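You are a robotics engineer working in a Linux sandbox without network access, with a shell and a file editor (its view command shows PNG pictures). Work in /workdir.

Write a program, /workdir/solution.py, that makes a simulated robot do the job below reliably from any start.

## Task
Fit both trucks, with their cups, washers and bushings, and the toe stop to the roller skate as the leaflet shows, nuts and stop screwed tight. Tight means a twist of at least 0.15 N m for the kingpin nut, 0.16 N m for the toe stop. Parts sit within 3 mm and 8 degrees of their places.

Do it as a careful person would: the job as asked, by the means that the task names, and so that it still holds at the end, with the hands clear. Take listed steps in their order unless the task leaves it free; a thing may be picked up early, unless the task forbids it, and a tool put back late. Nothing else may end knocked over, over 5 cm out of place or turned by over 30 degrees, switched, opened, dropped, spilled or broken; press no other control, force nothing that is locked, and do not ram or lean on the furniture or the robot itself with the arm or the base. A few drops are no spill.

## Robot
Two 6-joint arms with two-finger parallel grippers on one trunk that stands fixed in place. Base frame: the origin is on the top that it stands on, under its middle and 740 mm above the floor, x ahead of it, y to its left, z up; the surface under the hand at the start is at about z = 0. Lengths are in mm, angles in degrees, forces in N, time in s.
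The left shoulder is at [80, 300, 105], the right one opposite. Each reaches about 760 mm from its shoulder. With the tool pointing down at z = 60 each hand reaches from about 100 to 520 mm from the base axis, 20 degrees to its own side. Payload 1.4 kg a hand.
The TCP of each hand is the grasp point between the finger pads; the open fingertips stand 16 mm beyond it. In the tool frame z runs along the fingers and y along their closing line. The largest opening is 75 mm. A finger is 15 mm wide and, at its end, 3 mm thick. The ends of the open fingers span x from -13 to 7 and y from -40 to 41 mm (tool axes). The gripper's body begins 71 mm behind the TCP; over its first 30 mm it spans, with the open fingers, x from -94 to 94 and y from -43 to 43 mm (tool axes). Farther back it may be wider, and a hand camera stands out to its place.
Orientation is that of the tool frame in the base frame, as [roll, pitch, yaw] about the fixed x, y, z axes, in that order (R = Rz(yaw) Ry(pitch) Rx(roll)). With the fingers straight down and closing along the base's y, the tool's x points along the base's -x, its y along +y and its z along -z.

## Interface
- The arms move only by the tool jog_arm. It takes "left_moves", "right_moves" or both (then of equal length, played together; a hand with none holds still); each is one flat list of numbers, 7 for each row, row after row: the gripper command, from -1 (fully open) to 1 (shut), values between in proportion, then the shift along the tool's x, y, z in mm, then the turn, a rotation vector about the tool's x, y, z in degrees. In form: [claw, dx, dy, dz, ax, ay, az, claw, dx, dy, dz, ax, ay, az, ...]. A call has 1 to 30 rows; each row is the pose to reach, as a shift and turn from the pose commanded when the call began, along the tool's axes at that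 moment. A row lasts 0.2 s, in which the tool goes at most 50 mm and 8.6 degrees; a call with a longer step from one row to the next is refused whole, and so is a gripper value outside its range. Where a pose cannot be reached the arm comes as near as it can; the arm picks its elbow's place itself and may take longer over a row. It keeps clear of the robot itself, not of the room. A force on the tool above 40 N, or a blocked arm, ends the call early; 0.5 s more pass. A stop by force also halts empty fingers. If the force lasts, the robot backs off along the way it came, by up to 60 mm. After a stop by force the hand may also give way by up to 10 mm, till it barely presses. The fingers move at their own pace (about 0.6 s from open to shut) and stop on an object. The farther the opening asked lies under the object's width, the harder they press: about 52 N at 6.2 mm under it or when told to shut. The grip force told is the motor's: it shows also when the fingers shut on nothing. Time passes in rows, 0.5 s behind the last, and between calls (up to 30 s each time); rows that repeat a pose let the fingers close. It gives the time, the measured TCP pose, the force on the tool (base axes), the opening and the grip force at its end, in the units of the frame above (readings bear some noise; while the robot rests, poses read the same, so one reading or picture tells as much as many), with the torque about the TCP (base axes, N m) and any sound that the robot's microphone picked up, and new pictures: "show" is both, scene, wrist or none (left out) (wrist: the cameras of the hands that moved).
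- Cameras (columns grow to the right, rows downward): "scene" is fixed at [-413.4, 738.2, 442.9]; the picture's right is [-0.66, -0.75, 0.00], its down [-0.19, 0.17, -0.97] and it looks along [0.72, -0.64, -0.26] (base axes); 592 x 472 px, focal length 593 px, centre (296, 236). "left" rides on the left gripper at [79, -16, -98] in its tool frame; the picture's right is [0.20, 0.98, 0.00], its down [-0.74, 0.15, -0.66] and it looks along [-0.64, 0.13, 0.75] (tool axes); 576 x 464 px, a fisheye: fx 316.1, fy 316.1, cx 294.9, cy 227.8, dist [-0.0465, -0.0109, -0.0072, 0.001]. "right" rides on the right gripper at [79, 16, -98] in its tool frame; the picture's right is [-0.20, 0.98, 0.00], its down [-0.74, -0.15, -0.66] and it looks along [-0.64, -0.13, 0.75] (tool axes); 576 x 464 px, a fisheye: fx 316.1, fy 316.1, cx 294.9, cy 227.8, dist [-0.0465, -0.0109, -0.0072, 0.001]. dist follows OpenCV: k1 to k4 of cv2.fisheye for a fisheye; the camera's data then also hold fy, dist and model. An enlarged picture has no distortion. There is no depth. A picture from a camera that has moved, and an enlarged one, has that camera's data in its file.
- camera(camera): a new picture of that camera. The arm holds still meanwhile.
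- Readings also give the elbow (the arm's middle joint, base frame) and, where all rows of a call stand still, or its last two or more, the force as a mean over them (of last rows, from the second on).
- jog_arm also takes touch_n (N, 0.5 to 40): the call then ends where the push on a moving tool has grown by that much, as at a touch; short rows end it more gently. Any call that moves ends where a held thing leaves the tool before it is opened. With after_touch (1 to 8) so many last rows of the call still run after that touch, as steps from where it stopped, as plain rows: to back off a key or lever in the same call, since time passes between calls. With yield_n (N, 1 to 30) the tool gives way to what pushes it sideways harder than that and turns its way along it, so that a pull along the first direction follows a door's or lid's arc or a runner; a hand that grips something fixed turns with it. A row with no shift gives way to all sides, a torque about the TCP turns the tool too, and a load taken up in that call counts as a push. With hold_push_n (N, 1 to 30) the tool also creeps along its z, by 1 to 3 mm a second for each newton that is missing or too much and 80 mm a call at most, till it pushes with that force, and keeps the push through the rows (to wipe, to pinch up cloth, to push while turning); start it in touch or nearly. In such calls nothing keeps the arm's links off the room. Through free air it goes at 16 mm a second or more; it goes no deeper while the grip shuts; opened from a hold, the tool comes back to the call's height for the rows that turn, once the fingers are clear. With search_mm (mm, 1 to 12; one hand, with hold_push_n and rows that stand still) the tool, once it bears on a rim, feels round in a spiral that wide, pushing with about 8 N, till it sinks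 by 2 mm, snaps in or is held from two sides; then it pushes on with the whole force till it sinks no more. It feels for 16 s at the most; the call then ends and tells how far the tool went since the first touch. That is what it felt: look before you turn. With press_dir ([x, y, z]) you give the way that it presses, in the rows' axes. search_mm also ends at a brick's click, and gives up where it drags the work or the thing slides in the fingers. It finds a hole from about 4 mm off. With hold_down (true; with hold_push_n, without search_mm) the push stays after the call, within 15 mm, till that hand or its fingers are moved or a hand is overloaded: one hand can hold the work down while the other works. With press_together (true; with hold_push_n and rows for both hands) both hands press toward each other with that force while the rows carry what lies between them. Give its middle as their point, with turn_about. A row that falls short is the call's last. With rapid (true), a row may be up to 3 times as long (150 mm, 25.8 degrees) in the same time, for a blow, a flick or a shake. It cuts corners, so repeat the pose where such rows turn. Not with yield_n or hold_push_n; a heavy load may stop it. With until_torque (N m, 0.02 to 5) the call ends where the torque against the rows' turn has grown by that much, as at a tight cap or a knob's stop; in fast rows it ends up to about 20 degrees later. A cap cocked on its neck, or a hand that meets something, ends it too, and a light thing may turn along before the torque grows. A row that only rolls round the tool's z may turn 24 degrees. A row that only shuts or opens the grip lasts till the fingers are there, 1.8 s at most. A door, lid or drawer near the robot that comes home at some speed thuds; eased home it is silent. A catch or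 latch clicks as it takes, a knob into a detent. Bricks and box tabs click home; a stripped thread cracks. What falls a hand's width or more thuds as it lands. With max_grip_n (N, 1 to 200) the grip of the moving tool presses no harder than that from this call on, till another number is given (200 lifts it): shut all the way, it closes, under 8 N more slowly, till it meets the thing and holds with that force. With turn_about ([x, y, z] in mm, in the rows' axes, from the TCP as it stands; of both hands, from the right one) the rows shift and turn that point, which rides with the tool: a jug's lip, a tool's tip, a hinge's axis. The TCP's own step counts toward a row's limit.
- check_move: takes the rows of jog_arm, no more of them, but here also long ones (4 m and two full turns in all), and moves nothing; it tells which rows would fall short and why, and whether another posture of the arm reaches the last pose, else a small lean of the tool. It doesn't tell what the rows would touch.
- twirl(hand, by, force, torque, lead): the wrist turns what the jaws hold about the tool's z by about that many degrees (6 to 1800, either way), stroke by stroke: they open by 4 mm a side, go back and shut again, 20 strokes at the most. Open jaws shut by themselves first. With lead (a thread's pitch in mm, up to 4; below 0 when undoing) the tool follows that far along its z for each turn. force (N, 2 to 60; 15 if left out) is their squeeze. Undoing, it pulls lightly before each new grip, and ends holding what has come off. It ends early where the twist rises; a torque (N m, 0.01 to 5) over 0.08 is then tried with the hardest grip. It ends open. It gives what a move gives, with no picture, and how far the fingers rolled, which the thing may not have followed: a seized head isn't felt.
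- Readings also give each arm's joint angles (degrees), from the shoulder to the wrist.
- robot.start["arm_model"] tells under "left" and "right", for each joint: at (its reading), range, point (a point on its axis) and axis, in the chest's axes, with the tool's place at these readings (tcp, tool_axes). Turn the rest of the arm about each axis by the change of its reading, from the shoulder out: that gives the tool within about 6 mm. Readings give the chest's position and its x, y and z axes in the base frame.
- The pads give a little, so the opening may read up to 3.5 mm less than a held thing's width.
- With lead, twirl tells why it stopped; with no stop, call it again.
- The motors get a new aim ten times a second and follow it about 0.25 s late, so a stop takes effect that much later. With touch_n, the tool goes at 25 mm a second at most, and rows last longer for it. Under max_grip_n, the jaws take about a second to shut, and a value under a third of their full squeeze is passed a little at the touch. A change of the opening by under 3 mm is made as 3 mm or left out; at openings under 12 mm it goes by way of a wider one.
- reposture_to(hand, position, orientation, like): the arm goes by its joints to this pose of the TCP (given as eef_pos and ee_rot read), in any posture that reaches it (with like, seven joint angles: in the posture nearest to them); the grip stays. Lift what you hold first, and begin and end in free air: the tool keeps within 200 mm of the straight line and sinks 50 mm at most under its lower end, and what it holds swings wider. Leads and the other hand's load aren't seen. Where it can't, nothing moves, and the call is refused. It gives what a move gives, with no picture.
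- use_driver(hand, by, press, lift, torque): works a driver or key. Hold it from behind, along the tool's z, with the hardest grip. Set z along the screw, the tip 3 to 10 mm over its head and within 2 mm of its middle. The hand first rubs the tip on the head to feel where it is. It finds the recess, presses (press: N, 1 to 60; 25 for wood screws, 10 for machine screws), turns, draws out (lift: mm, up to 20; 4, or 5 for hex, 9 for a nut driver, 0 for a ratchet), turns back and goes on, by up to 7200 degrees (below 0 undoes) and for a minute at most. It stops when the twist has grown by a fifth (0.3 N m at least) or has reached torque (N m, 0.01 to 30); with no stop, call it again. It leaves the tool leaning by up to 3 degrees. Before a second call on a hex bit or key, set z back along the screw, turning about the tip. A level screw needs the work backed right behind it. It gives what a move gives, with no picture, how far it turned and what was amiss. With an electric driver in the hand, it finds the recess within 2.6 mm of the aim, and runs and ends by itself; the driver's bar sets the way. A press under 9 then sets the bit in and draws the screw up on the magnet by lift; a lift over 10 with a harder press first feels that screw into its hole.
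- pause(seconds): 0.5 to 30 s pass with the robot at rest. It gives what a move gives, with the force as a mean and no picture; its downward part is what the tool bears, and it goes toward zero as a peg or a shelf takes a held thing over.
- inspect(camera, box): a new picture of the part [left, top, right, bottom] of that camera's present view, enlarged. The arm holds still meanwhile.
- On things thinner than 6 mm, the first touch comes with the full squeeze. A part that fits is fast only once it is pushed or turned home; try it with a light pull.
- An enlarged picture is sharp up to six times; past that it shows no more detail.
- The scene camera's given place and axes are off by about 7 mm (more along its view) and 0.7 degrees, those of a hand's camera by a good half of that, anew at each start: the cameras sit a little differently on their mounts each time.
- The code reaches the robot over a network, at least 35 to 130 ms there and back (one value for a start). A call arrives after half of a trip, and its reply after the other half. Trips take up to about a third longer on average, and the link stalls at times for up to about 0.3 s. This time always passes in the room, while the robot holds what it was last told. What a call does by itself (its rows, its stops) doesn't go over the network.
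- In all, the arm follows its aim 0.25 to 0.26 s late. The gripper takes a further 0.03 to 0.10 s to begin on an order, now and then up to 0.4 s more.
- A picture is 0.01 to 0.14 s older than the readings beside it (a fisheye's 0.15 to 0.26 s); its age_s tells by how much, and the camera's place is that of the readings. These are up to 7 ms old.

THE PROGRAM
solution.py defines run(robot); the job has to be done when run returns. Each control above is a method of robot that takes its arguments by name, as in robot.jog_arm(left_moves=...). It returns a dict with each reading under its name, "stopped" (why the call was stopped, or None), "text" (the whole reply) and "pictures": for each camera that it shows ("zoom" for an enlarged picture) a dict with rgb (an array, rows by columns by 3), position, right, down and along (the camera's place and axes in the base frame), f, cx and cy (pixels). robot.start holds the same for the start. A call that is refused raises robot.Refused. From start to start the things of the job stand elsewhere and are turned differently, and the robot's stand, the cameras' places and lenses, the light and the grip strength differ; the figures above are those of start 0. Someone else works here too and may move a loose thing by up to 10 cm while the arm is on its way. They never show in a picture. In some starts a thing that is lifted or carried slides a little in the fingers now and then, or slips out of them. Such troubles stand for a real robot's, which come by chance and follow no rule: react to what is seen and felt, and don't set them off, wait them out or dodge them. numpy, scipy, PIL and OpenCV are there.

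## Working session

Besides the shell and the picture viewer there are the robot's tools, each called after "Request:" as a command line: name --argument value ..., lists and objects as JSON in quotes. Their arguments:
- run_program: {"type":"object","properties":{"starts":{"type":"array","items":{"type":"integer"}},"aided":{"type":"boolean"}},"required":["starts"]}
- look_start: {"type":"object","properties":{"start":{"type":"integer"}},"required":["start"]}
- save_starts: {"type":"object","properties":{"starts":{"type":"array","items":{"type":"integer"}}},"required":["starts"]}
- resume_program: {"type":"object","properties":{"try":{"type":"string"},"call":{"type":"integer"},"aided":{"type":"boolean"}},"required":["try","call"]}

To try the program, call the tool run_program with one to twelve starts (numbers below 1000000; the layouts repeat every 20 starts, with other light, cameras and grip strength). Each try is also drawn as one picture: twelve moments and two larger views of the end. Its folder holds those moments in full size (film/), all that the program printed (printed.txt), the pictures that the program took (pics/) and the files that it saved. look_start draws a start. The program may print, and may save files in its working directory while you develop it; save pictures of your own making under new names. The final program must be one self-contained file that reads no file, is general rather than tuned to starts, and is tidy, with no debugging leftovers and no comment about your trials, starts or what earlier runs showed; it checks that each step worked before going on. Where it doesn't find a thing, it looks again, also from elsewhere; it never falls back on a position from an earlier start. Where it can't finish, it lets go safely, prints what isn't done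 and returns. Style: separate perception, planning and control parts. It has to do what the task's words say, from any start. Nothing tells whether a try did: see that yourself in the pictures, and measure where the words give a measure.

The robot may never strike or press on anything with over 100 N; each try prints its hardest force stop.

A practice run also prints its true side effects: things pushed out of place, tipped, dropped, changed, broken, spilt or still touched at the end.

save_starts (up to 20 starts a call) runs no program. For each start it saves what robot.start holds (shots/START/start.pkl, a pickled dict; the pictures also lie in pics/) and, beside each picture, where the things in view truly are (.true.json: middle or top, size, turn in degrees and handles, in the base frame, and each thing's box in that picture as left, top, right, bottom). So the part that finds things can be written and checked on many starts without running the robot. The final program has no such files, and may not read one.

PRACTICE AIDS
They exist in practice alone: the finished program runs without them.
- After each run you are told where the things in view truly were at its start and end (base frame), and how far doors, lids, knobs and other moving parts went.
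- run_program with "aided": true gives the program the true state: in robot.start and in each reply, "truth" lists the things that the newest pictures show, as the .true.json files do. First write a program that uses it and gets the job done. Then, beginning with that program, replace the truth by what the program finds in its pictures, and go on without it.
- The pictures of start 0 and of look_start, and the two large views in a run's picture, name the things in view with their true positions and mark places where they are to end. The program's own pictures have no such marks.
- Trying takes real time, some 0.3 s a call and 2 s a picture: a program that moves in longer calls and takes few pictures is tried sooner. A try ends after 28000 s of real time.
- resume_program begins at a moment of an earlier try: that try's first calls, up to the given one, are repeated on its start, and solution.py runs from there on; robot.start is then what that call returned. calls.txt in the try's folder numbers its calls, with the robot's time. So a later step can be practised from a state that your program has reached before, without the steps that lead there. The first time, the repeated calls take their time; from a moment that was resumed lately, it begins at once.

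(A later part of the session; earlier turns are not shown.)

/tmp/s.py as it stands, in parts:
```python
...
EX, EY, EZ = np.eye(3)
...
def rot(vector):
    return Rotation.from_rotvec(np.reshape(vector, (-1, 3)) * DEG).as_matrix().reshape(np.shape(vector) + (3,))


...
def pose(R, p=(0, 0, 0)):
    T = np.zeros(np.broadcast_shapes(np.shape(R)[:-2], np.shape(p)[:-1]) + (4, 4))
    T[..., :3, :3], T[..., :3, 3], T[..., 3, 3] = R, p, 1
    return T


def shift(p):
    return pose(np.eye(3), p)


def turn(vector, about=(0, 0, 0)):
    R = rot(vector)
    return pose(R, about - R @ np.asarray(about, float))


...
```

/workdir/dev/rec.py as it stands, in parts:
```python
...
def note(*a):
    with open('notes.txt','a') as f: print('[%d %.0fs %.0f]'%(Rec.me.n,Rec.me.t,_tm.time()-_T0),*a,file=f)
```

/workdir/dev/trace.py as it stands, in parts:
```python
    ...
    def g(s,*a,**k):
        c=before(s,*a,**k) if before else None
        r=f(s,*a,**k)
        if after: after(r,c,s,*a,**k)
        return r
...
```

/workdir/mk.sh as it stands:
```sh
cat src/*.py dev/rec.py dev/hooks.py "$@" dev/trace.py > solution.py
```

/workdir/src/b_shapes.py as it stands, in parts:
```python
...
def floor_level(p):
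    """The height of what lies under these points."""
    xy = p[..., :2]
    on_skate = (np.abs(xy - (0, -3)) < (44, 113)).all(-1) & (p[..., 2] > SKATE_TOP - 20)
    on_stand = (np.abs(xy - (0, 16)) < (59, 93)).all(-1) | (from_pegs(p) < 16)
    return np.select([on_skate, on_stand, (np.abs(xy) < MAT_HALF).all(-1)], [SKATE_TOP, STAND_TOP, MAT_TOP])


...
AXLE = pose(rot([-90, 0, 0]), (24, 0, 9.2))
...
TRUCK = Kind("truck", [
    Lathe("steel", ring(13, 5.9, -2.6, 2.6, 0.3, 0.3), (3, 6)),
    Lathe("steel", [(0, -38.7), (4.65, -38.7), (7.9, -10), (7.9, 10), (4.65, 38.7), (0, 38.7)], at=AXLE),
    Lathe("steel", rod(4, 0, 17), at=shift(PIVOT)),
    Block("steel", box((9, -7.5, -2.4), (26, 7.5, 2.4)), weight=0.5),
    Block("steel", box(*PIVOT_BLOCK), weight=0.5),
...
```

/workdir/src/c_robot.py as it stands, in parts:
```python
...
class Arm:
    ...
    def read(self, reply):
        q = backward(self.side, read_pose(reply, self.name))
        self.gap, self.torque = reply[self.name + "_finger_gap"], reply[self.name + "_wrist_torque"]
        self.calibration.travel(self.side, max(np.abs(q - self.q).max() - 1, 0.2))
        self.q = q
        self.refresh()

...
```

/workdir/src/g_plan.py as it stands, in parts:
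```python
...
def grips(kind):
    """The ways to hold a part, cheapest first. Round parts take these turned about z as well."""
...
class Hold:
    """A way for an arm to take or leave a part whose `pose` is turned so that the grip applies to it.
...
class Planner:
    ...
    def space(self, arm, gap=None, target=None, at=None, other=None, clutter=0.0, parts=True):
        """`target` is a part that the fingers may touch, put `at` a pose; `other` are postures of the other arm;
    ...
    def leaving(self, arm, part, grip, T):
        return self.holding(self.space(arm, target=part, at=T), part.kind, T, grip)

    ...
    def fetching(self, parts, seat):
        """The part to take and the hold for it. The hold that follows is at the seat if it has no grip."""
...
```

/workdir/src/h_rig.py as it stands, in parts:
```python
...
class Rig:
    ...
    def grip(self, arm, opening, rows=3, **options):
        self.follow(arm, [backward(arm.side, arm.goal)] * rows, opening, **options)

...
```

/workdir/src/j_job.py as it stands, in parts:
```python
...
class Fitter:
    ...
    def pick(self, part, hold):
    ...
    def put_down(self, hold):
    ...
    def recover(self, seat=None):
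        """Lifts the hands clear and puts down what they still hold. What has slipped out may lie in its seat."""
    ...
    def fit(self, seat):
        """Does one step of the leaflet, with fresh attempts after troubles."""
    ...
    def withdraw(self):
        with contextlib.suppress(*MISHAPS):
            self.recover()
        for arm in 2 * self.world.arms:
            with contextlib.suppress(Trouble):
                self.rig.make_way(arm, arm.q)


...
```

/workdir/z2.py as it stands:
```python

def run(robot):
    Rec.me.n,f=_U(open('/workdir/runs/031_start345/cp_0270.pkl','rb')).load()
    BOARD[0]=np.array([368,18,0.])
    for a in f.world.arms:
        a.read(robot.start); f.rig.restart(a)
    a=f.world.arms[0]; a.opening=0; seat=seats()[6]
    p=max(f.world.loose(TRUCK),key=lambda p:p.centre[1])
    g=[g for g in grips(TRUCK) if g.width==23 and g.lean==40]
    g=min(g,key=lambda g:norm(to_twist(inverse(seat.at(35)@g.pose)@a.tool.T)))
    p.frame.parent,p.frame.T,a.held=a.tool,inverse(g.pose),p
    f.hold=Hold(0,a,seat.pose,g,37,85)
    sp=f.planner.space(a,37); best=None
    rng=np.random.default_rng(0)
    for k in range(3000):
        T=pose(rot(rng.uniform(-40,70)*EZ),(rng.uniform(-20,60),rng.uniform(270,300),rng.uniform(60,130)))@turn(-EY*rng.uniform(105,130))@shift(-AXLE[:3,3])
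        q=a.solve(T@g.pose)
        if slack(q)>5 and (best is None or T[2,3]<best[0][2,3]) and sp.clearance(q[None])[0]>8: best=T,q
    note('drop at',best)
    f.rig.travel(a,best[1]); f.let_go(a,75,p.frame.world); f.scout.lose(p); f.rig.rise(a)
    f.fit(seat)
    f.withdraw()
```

Request:
resume_program --try "031_start345" --call 283 --aided true

```text
start 345: the program ran to its end; ended at 449 s after 2 calls; force stops 0; side effects: rs truck0 is still touched; picture: runs/035_start345/film.png
truly, at the start (base frame, mm): pivot cup middle [266.0, 78.0, 20.0], turned -90.0 degrees; cushion washer middle [273.0, 263.0, 23.0], turned -90.0 degrees; yellow bushing middle [334.0, 298.0, 18.0], turned -128.0 degrees; skate truck middle [409.0, 305.0, 26.0], turned 60.0 degrees; yellow bushing middle [294.0, 375.0, 6.0], turned 139.0 degrees; cushion washer middle [273.0, 318.0, 23.0], turned -90.0 degrees; pivot cup middle [254.0, 195.0, 20.0], turned -130.0 degrees; cushion washer middle [273.0, -227.0, 23.0], turned -90.0 degrees; yellow bushing middle [240.0, -94.0, 18.0], turned -68.0 degrees; skate truck middle [422.0, -315.0, 22.0], turned -33.0 degrees; yellow bushing middle [313.0, -224.0, 18.0], turned -103.0 degrees; cushion washer middle [273.0, -282.0, 23.0], turned -90.0 degrees; kingpin nut middle [305.0, 159.0, 18.0], turned -52.0 degrees; kingpin nut middle [321.0, 209.0, 18.0], turned -153.0 degrees; toe stop middle [252.0, 2.0, 31.0], turned 65.0 degrees; right wheel of the rear truck middle [364.0, 337.0, 39.0], turned to -7.5 degrees (shut 0.0, open 360.0)
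truly, at the end (base frame, mm): pivot cup middle [369.0, 93.0, 211.0], turned -128.0 degrees; cushion washer middle [273.0, 263.0, 23.0], turned -90.0 degrees; yellow bushing middle [334.0, 298.0, 18.0], turned -128.0 degrees; skate truck middle [361.0, 71.0, 256.0], turned 89.0 degrees; yellow bushing middle [368.0, 57.0, 216.0], turned 144.0 degrees; pivot cup middle [369.0, -47.0, 212.0], turned -173.0 degrees; cushion washer middle [273.0, -227.0, 23.0], turned -90.0 degrees; yellow bushing middle [368.0, -11.0, 216.0], turned -22.0 degrees; skate truck middle [422.0, -315.0, 22.0], turned -33.0 degrees; yellow bushing middle [313.0, -224.0, 18.0], turned -103.0 degrees; kingpin nut middle [305.0, 159.0, 18.0], turned -52.0 degrees; kingpin nut middle [321.0, 209.0, 18.0], turned -153.0 degrees; toe stop middle [252.0, 2.0, 31.0], turned 65.0 degrees; right wheel of the rear truck middle [307.0, 83.0, 268.0], turned to -5.5 degrees (shut 0.0, open 360.0); left wheel of the rear truck middle [416.0, 80.0, 262.0], turned to -32.9 degrees (shut 0.0, open 360.0); left wheel of the front truck middle [400.0, -367.0, 28.0], turned to 3.9 degrees (shut 0.0, open 360.0)
truly, parts that move: right wheel of the rear truck turns from 0 (shut) to 360 (open) degrees: -7.5 at the start, -7.5 to -5.4 on the way, -5.5 at the end; left wheel of the rear truck turns from 0 (shut) to 360 (open) degrees: -32.9 at the start, -32.9 to -32.9 on the way, -32.9 at the end; left wheel of the front truck turns from 0 (shut) to 360 (open) degrees: 3.9 at the start, 3.9 to 3.9 on the way, 3.9 at the end
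```

```bash
cd /workdir && cut -c1-170 runs/035_start345/notes.txt | grep -v " hand \|reject" | head -70
```

```text
[272 449s 10] drop at None
[272 449s 10] CRASH Traceback (most recent call last):
  File "solution.py", line 2625, in run
    try: _run(Rec(robot));note('END')
         ~~~~^^^^^^^^^^^^
  File "solution.py", line 2574, in run
    f.rig.travel(a,best[1]); f.let_go(a,75,p.frame.world); f.scout.lose(p); f.rig.rise(a)
                   ~~~~^^^
TypeError: 'NoneType' object is not subscriptable
```

```bash
cd /workdir && python3 - <<'E'
s=open('z2.py').read()
s=s.replace("range(3000)","range(6000)").replace("rng.uniform(-40,70)*EZ),(rng.uniform(-20,60),rng.uniform(270,300),rng.uniform(60,130)))@turn(-EY*rng.uniform(105,130))","rng.uniform(0,360)*EZ),(rng.uniform(-20,110),rng.uniform(200,320),rng.uniform(50,200)))@turn(-EY*rng.uniform(92,125))")
open('z2.py','w').write(s)
E
sh mk.sh z2.py
```

```text
(no output)
```

Request:
resume_program --try "031_start345" --call 283 --aided true

```text
start 345: the program ran to its end; ended at 548 s after 52 calls; force stops 0; side effects: none; picture: runs/036_start345/film.png
truly, at the start (base frame, mm): pivot cup middle [266.0, 78.0, 20.0], turned -90.0 degrees; cushion washer middle [273.0, 263.0, 23.0], turned -90.0 degrees; yellow bushing middle [334.0, 298.0, 18.0], turned -128.0 degrees; skate truck middle [409.0, 305.0, 26.0], turned 60.0 degrees; yellow bushing middle [294.0, 375.0, 6.0], turned 139.0 degrees; cushion washer middle [273.0, 318.0, 23.0], turned -90.0 degrees; pivot cup middle [254.0, 195.0, 20.0], turned -130.0 degrees; cushion washer middle [273.0, -227.0, 23.0], turned -90.0 degrees; yellow bushing middle [240.0, -94.0, 18.0], turned -68.0 degrees; skate truck middle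 [422.0, -315.0, 22.0], turned -33.0 degrees; yellow bushing middle [313.0, -224.0, 18.0], turned -103.0 degrees; cushion washer middle [273.0, -282.0, 23.0], turned -90.0 degrees; kingpin nut middle [305.0, 159.0, 18.0], turned -52.0 degrees; kingpin nut middle [321.0, 209.0, 18.0], turned -153.0 degrees; toe stop middle [252.0, 2.0, 31.0], turned 65.0 degrees; right wheel of the rear truck middle [364.0, 337.0, 39.0], turned to -7.5 degrees (shut 0.0, open 360.0)
truly, at the end (base frame, mm): pivot cup middle [369.0, 93.0, 211.0], turned -128.0 degrees; cushion washer middle [273.0, 263.0, 23.0], turned -90.0 degrees; yellow bushing middle [334.0, 298.0, 18.0], turned -128.0 degrees; skate truck middle [368.0, 69.0, 224.0], turned 89.0 degrees; yellow bushing middle [367.0, 57.0, 215.0], turned 143.0 degrees; cushion washer middle [367.0, 57.0, 208.0], turned -59.0 degrees; pivot cup middle [369.0, -47.0, 212.0], turned -173.0 degrees; cushion washer middle [273.0, -227.0, 23.0], turned -90.0 degrees; yellow bushing middle [368.0, -11.0, 216.0], turned -22.0 degrees; skate truck middle [422.0, -315.0, 22.0], turned -33.0 degrees; yellow bushing middle [313.0, -224.0, 18.0], turned -103.0 degrees; cushion washer middle [368.0, -11.0, 208.0], turned -117.0 degrees; kingpin nut middle [321.0, 209.0, 18.0], turned -153.0 degrees; toe stop middle [252.0, 2.0, 31.0], turned 65.0 degrees; left wheel of the front truck middle [400.0, -367.0, 28.0], turned to 3.9 degrees (shut 0.0, open 360.0); right wheel of the front truck middle [456.0, -273.0, 40.0], turned to 2.6 degrees (shut 0.0, open 360.0)
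truly, parts that move: right wheel of the rear truck turns from 0 (shut) to 360 (open) degrees: -7.5 at the start, -125.6 to -5.4 on the way, -125.2 at the end; left wheel of the front truck turns from 0 (shut) to 360 (open) degrees: 3.9 at the start, 3.9 to 3.9 on the way, 3.9 at the end; right wheel of the front truck turns from 0 (shut) to 360 (open) degrees: 2.6 at the start, 2.6 to 2.6 on the way, 2.6 at the end; left wheel of the rear truck turns from 0 (shut) to 360 (open) degrees: -126.1 at the start, -127.3 to -126.1 on the way, -126.8 at the end
```

```bash
cd /workdir && cut -c1-170 runs/036_start345/notes.txt | grep -v " hand \|reject" | head -60
```

```text
[272 449s 14] drop at (array([[ -0.02,  -0.94,  -0.34,  74.52],
       [ -0.05,   0.34,  -0.94, 303.5 ],
       [  1.  ,   0.  ,  -0.05, 175.62],
       [  0.  ,   0.  ,   0.  ,   1.  ]]), array([ 24.76,   0.27, 147.7 , -59.86, 145.01, -92.98]))
[273 464s 41]  letgo tru(73.7,304.8,167.1) t93 F (-0,0,-2) 23.2
[274 465s 43] LOSE tru(73.7,304.8,167.1) t93
[274 465s 43] STEP rear truck
[283 478s 60]  found 0.59 tru(101.8,608.6,10.7) t27 (0) TRUE tru(0,-2,-3) t29
[283 478s 60] PICK tru(101.8,608.6,10.7) t27 left cost 5.6 lean 64 w15 o29 
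[288 488s 68]  part 0.46 tru(102.3,608.0,10.7) t27 TRUE tru(-0,-1,-3) t29
[292 494s 74]  part 0.42 tru(103.9,608.5,11.7) t26 TRUE tru(-2,-1,-4) t29
[298 502s 80]  held 13.7 (-0.0,0.2,0.3,-0.7,0.1,-1.0) (0)
[304 519s 109]  seen l(0.4,-0.3,0.2) r(-0.0,-0.8,-0.8) (0.48,0.63) (0.6,0.5) tru(2.6,43.2,255.8) t5 d (3.0,0.1,0.7) TRUE tru(-0,-1,-0) t6
[309 526s 120]  seen l(-0.1,-0.3,0.2) r(-0.0,-0.1,-0.2) (0.53,0.63) (0.6,0.6) tru(-0.3,38.7,257.0) t0 d (0.0,-0.0,-0.0) TRUE tru(0,-0,-0) t1
[312 529s 125]  seen l(-0.0,-0.2,0.5) r(-0.2,-0.0,0.1) (0.53,0.60) (0.5,0.5) tru(0.2,38.6,248.5) t0 d (0.2,-0.0,-0.1) TRUE tru(-0,-0,-1) t1
[315 532s 130]  seen l(0.2,-0.2,0.3) r(0.0,-0.1,-0.3) (0.51,0.61) (0.5,0.5) tru(-0.3,38.5,240.5) t0 d (-0.1,-0.0,0.0) TRUE tru(-1,-0,-1) t1
[316 535s 134]  letgo tru(0.8,38.7,224.4) t0 F (1,1,0) 13.7
[320 538s 141]  seen l(0.3,0.0,0.0) r(0.1,-0.2,-0.3) (0.46,0.63) (0.6,0.6) tru(0.3,38.0,223.9) t0 d (0.3,-1.0,0.1) TRUE tru(-0,-1,0) t0
[322 548s 148] END
```

```bash
cd /workdir && python3 - <<'E'
s=open('z2.py').read()
i=s.index("    sp=f.planner.space(a,37)")
s=s[:i]+'''    f.recover(); P=f.planner; rng=np.random.default_rng(0)
    def lay(wanted):
        T0=p.frame.T
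        takes=sorted(filter(None,(P.leaving(a,p,g,T0) for g in grips(TRUCK) if g.width==15)))
        for k in range(400):
            c=np.r_[rng.uniform((-60,170),(110,440)),0]; c[2]=floor_level(c)
            if abs(c[1]-330)<70: continue
            T=pose(rot(rng.uniform(0,360)*EZ),c)@shift(EZ*27)@turn(-EY*124)@shift(-AXLE[:3,3])
            for take in takes:
                leave=P.leaving(a,p,take.grip,T)
                if leave:
                    p.frame.T=T; h=P.fetching([p],seat)[1]; p.frame.T=T0
                    if h and (wanted is None or h.grip.lean in wanted):
                        f.pick(p,Hold(take.cost,a,take.pose,take.grip,take.opening,take.lift,leave))
                        try: f.put_down(leave)
                        except Trouble: pass
                        return True
                    break
    if not lay((140,150,-140,-150)):
        lay(None); note('laid',lay((140,150,-140,-150)))
    f.fit(seat)
    f.withdraw()
'''
open('z3.py','w').write(s)
E
sh mk.sh z3.py
```

```text
(no output)
```

Request:
resume_program --try "031_start345" --call 283 --aided true

```text
start 345: the program ran to its end; ended at 654 s after 112 calls; force stops 0; side effects: none; picture: runs/037_start345/film.png
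truly, at the start (base frame, mm): pivot cup middle [266.0, 78.0, 20.0], turned -90.0 degrees; cushion washer middle [273.0, 263.0, 23.0], turned -90.0 degrees; yellow bushing middle [334.0, 298.0, 18.0], turned -128.0 degrees; skate truck middle [409.0, 305.0, 26.0], turned 60.0 degrees; yellow bushing middle [294.0, 375.0, 6.0], turned 139.0 degrees; cushion washer middle [273.0, 318.0, 23.0], turned -90.0 degrees; pivot cup middle [254.0, 195.0, 20.0], turned -130.0 degrees; cushion washer middle [273.0, -227.0, 23.0], turned -90.0 degrees; yellow bushing middle [240.0, -94.0, 18.0], turned -68.0 degrees; skate truck middle [422.0, -315.0, 22.0], turned -33.0 degrees; yellow bushing middle [313.0, -224.0, 18.0], turned -103.0 degrees; cushion washer middle [273.0, -282.0, 23.0], turned -90.0 degrees; kingpin nut middle [305.0, 159.0, 18.0], turned -52.0 degrees; kingpin nut middle [321.0, 209.0, 18.0], turned -153.0 degrees; toe stop middle [252.0, 2.0, 31.0], turned 65.0 degrees; right wheel of the rear truck middle [364.0, 337.0, 39.0], turned to -7.5 degrees (shut 0.0, open 360.0)
truly, at the end (base frame, mm): pivot cup middle [369.0, 93.0, 211.0], turned -128.0 degrees; cushion washer middle [272.0, 264.0, 23.0], turned -97.0 degrees; yellow bushing middle [334.0, 298.0, 18.0], turned -128.0 degrees; skate truck middle [368.0, 70.0, 224.0], turned 90.0 degrees; yellow bushing middle [368.0, 57.0, 215.0], turned 144.0 degrees; cushion washer middle [368.0, 57.0, 208.0], turned -58.0 degrees; pivot cup middle [369.0, -47.0, 212.0], turned -173.0 degrees; cushion washer middle [273.0, -227.0, 23.0], turned -90.0 degrees; yellow bushing middle [368.0, -11.0, 216.0], turned -22.0 degrees; skate truck middle [422.0, -315.0, 22.0], turned -33.0 degrees; yellow bushing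 middle [313.0, -224.0, 18.0], turned -103.0 degrees; cushion washer middle [368.0, -11.0, 208.0], turned -117.0 degrees; kingpin nut middle [321.0, 209.0, 18.0], turned -153.0 degrees; toe stop middle [252.0, 2.0, 31.0], turned 65.0 degrees; left wheel of the front truck middle [400.0, -367.0, 28.0], turned to 3.9 degrees (shut 0.0, open 360.0); right wheel of the front truck middle [456.0, -273.0, 40.0], turned to 2.6 degrees (shut 0.0, open 360.0)
truly, parts that move: right wheel of the rear truck turns from 0 (shut) to 360 (open) degrees: -7.5 at the start, -9.2 to 0.8 on the way, 0.2 at the end; left wheel of the rear truck turns from 0 (shut) to 360 (open) degrees: -33 at the start, -33 to -19.6 on the way, -21 at the end; left wheel of the front truck turns from 0 (shut) to 360 (open) degrees: 3.9 at the start, 3.9 to 3.9 on the way, 3.9 at the end; right wheel of the front truck turns from 0 (shut) to 360 (open) degrees: 2.6 at the start, 2.6 to 2.6 on the way, 2.6 at the end
```

```bash
cd /workdir && cut -c1-170 runs/037_start345/notes.txt | grep -v " hand \|reject" | head -70
```

```text
[278 458s 19]  letgo tru(-66.7,422.0,12.6) t26 F (1,-3,1) 23.2
[282 463s 25]  part 0.59 tru(-66.6,421.1,9.6) t26 TRUE tru(0,0,-2) t26
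[282 463s 46] PICK tru(-66.6,421.1,9.6) t26 left cost 5.4 lean -65 w15 o29 DETOUR (93,254,24)
[286 491s 61]  part 0.61 tru(-66.9,426.1,9.2) t26 TRUE tru(1,-5,-1) t26
[289 495s 66]  part 0.52 tru(-66.9,425.7,9.5) t26 TRUE tru(1,-4,-1) t26
[295 504s 72]  held 13.3 (0.1,-0.2,0.1,0.5,0.0,0.1) (0)
[301 515s 83]  letgo tru(97.0,254.4,28.4) t125 F (-1,-0,-1) 13.3
[305 519s 88]  part 0.62 tru(95.6,252.2,24.0) t122 TRUE tru(-0,-1,1) t125
[305 519s 105] PICK tru(95.6,252.2,24.0) t122 left cost 4.6 lean -100 w15 o29 DETOUR (-16,211,24)
[308 539s 117]  part 0.61 tru(95.4,252.1,24.0) t123 TRUE tru(0,-1,1) t125
[311 544s 123]  part 0.56 tru(95.3,251.3,22.6) t123 TRUE tru(0,-0,2) t125
[316 551s 132]  held 13.7 (0.0,0.2,0.2,0.7,0.0,-0.7) (0)
[320 557s 140]  letgo tru(-18.5,210.2,23.4) t123 F (2,-0,0) 13.7
[324 561s 152]  part 0.54 tru(-17.5,213.1,23.9) t122 TRUE tru(-0,1,1) t125
[324 561s 154] laid True
[324 561s 154] STEP rear truck
[324 561s 156] PICK tru(-17.5,213.1,23.9) t122 left cost 17.3 lean -100 w15 o29 DETOUR (-181,452,12)
[330 567s 177]  part 0.55 tru(-17.2,214.4,24.2) t123 TRUE tru(1,1,0) t125
[334 574s 191]  part 0.50 tru(-15.9,215.4,24.0) t122 TRUE tru(-1,-0,1) t125
[340 583s 206]  held 13.7 (0.1,-0.2,0.1,0.7,0.1,-0.6) (0)
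[346 591s 214]  letgo tru(-176.8,452.6,14.2) t124 F (-2,1,-2) 13.7
[350 595s 219]  part 0.42 tru(-177.6,453.1,13.8) t124 TRUE tru(-0,-1,-1) t125
[350 595s 221] PICK tru(-177.6,453.1,13.8) t124 left cost 7.0 lean 75 w15 o29 
[354 605s 227]  part 0.50 tru(-179.4,451.7,14.2) t125 TRUE tru(1,0,-1) t125
[357 610s 233]  part 0.49 tru(-178.4,451.6,14.0) t125 TRUE tru(0,0,-1) t125
[361 616s 237]  held 13.7 (0.2,-0.4,0.0,0.4,0.2,-0.7) (0)
[366 629s 252]  seen l(0.3,-0.5,0.5) r(0.4,-0.3,-0.9) (0.56,0.67) (0.5,0.5) tru(4.5,42.1,255.8) t2 d (-0.1,-0.1,0.5) TRUE tru(-0,-1,-0) t3
[369 632s 257]  seen l(-0.2,-0.4,0.3) r(0.1,-0.2,-0.1) (0.55,0.67) (0.5,0.5) tru(-0.1,39.0,258.6) t0 d (0.0,0.0,-0.0) TRUE tru(0,-1,-1) t1
[372 635s 261]  seen l(-0.0,-0.0,0.4) r(-0.0,-0.1,0.2) (0.55,0.65) (0.5,0.4) tru(-0.7,39.3,248.0) t0 d (0.1,-0.0,-0.1) TRUE tru(-0,-1,-0) t1
[375 637s 267]  seen l(-0.0,-0.1,-0.2) r(-0.0,-0.1,-0.1) (0.54,0.59) (0.4,0.4) tru(0.2,39.1,238.1) t0 d (-0.1,-0.0,0.0) TRUE tru(-0,-1,-0) t1
[376 640s 272]  letgo tru(0.2,39.4,223.9) t0 F (1,0,-2) 13.5
[380 643s 278]  seen l(0.0,0.0,0.6) r(0.0,-0.1,-0.1) (0.49,0.60) (0.6,0.5) tru(-0.1,38.5,224.0) t1 d (-0.1,-0.5,0.2) TRUE tru(0,0,0) t0
[382 654s 284] END
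```

```bash
cd /workdir && cat src/*.py > solution.py && python3 -c "
import ast
s=open('solution.py').read()
ast.parse(s)
L=s.splitlines()
print(len(L), max(len(l) for l in L))
" && grep -n -i -E "truth|debug|pickle|open\(|imwrite|start [0-9]|trial|earlier run|TRACE|note\(" solution.py | head -30; wc -l src/*.py; python3 -m pyflakes solution.py 2>&1 | head
```

```text
2486 120
   258 src/a_geometry.py
   132 src/b_shapes.py
   277 src/c_robot.py
   296 src/d_fit.py
   178 src/e_world.py
   187 src/e_x_spot.py
   108 src/f_space.py
   348 src/g_plan.py
   150 src/h_rig.py
   173 src/i_scout.py
   379 src/j_job.py
  2486 total
python3.13: No module named pyflakes
```

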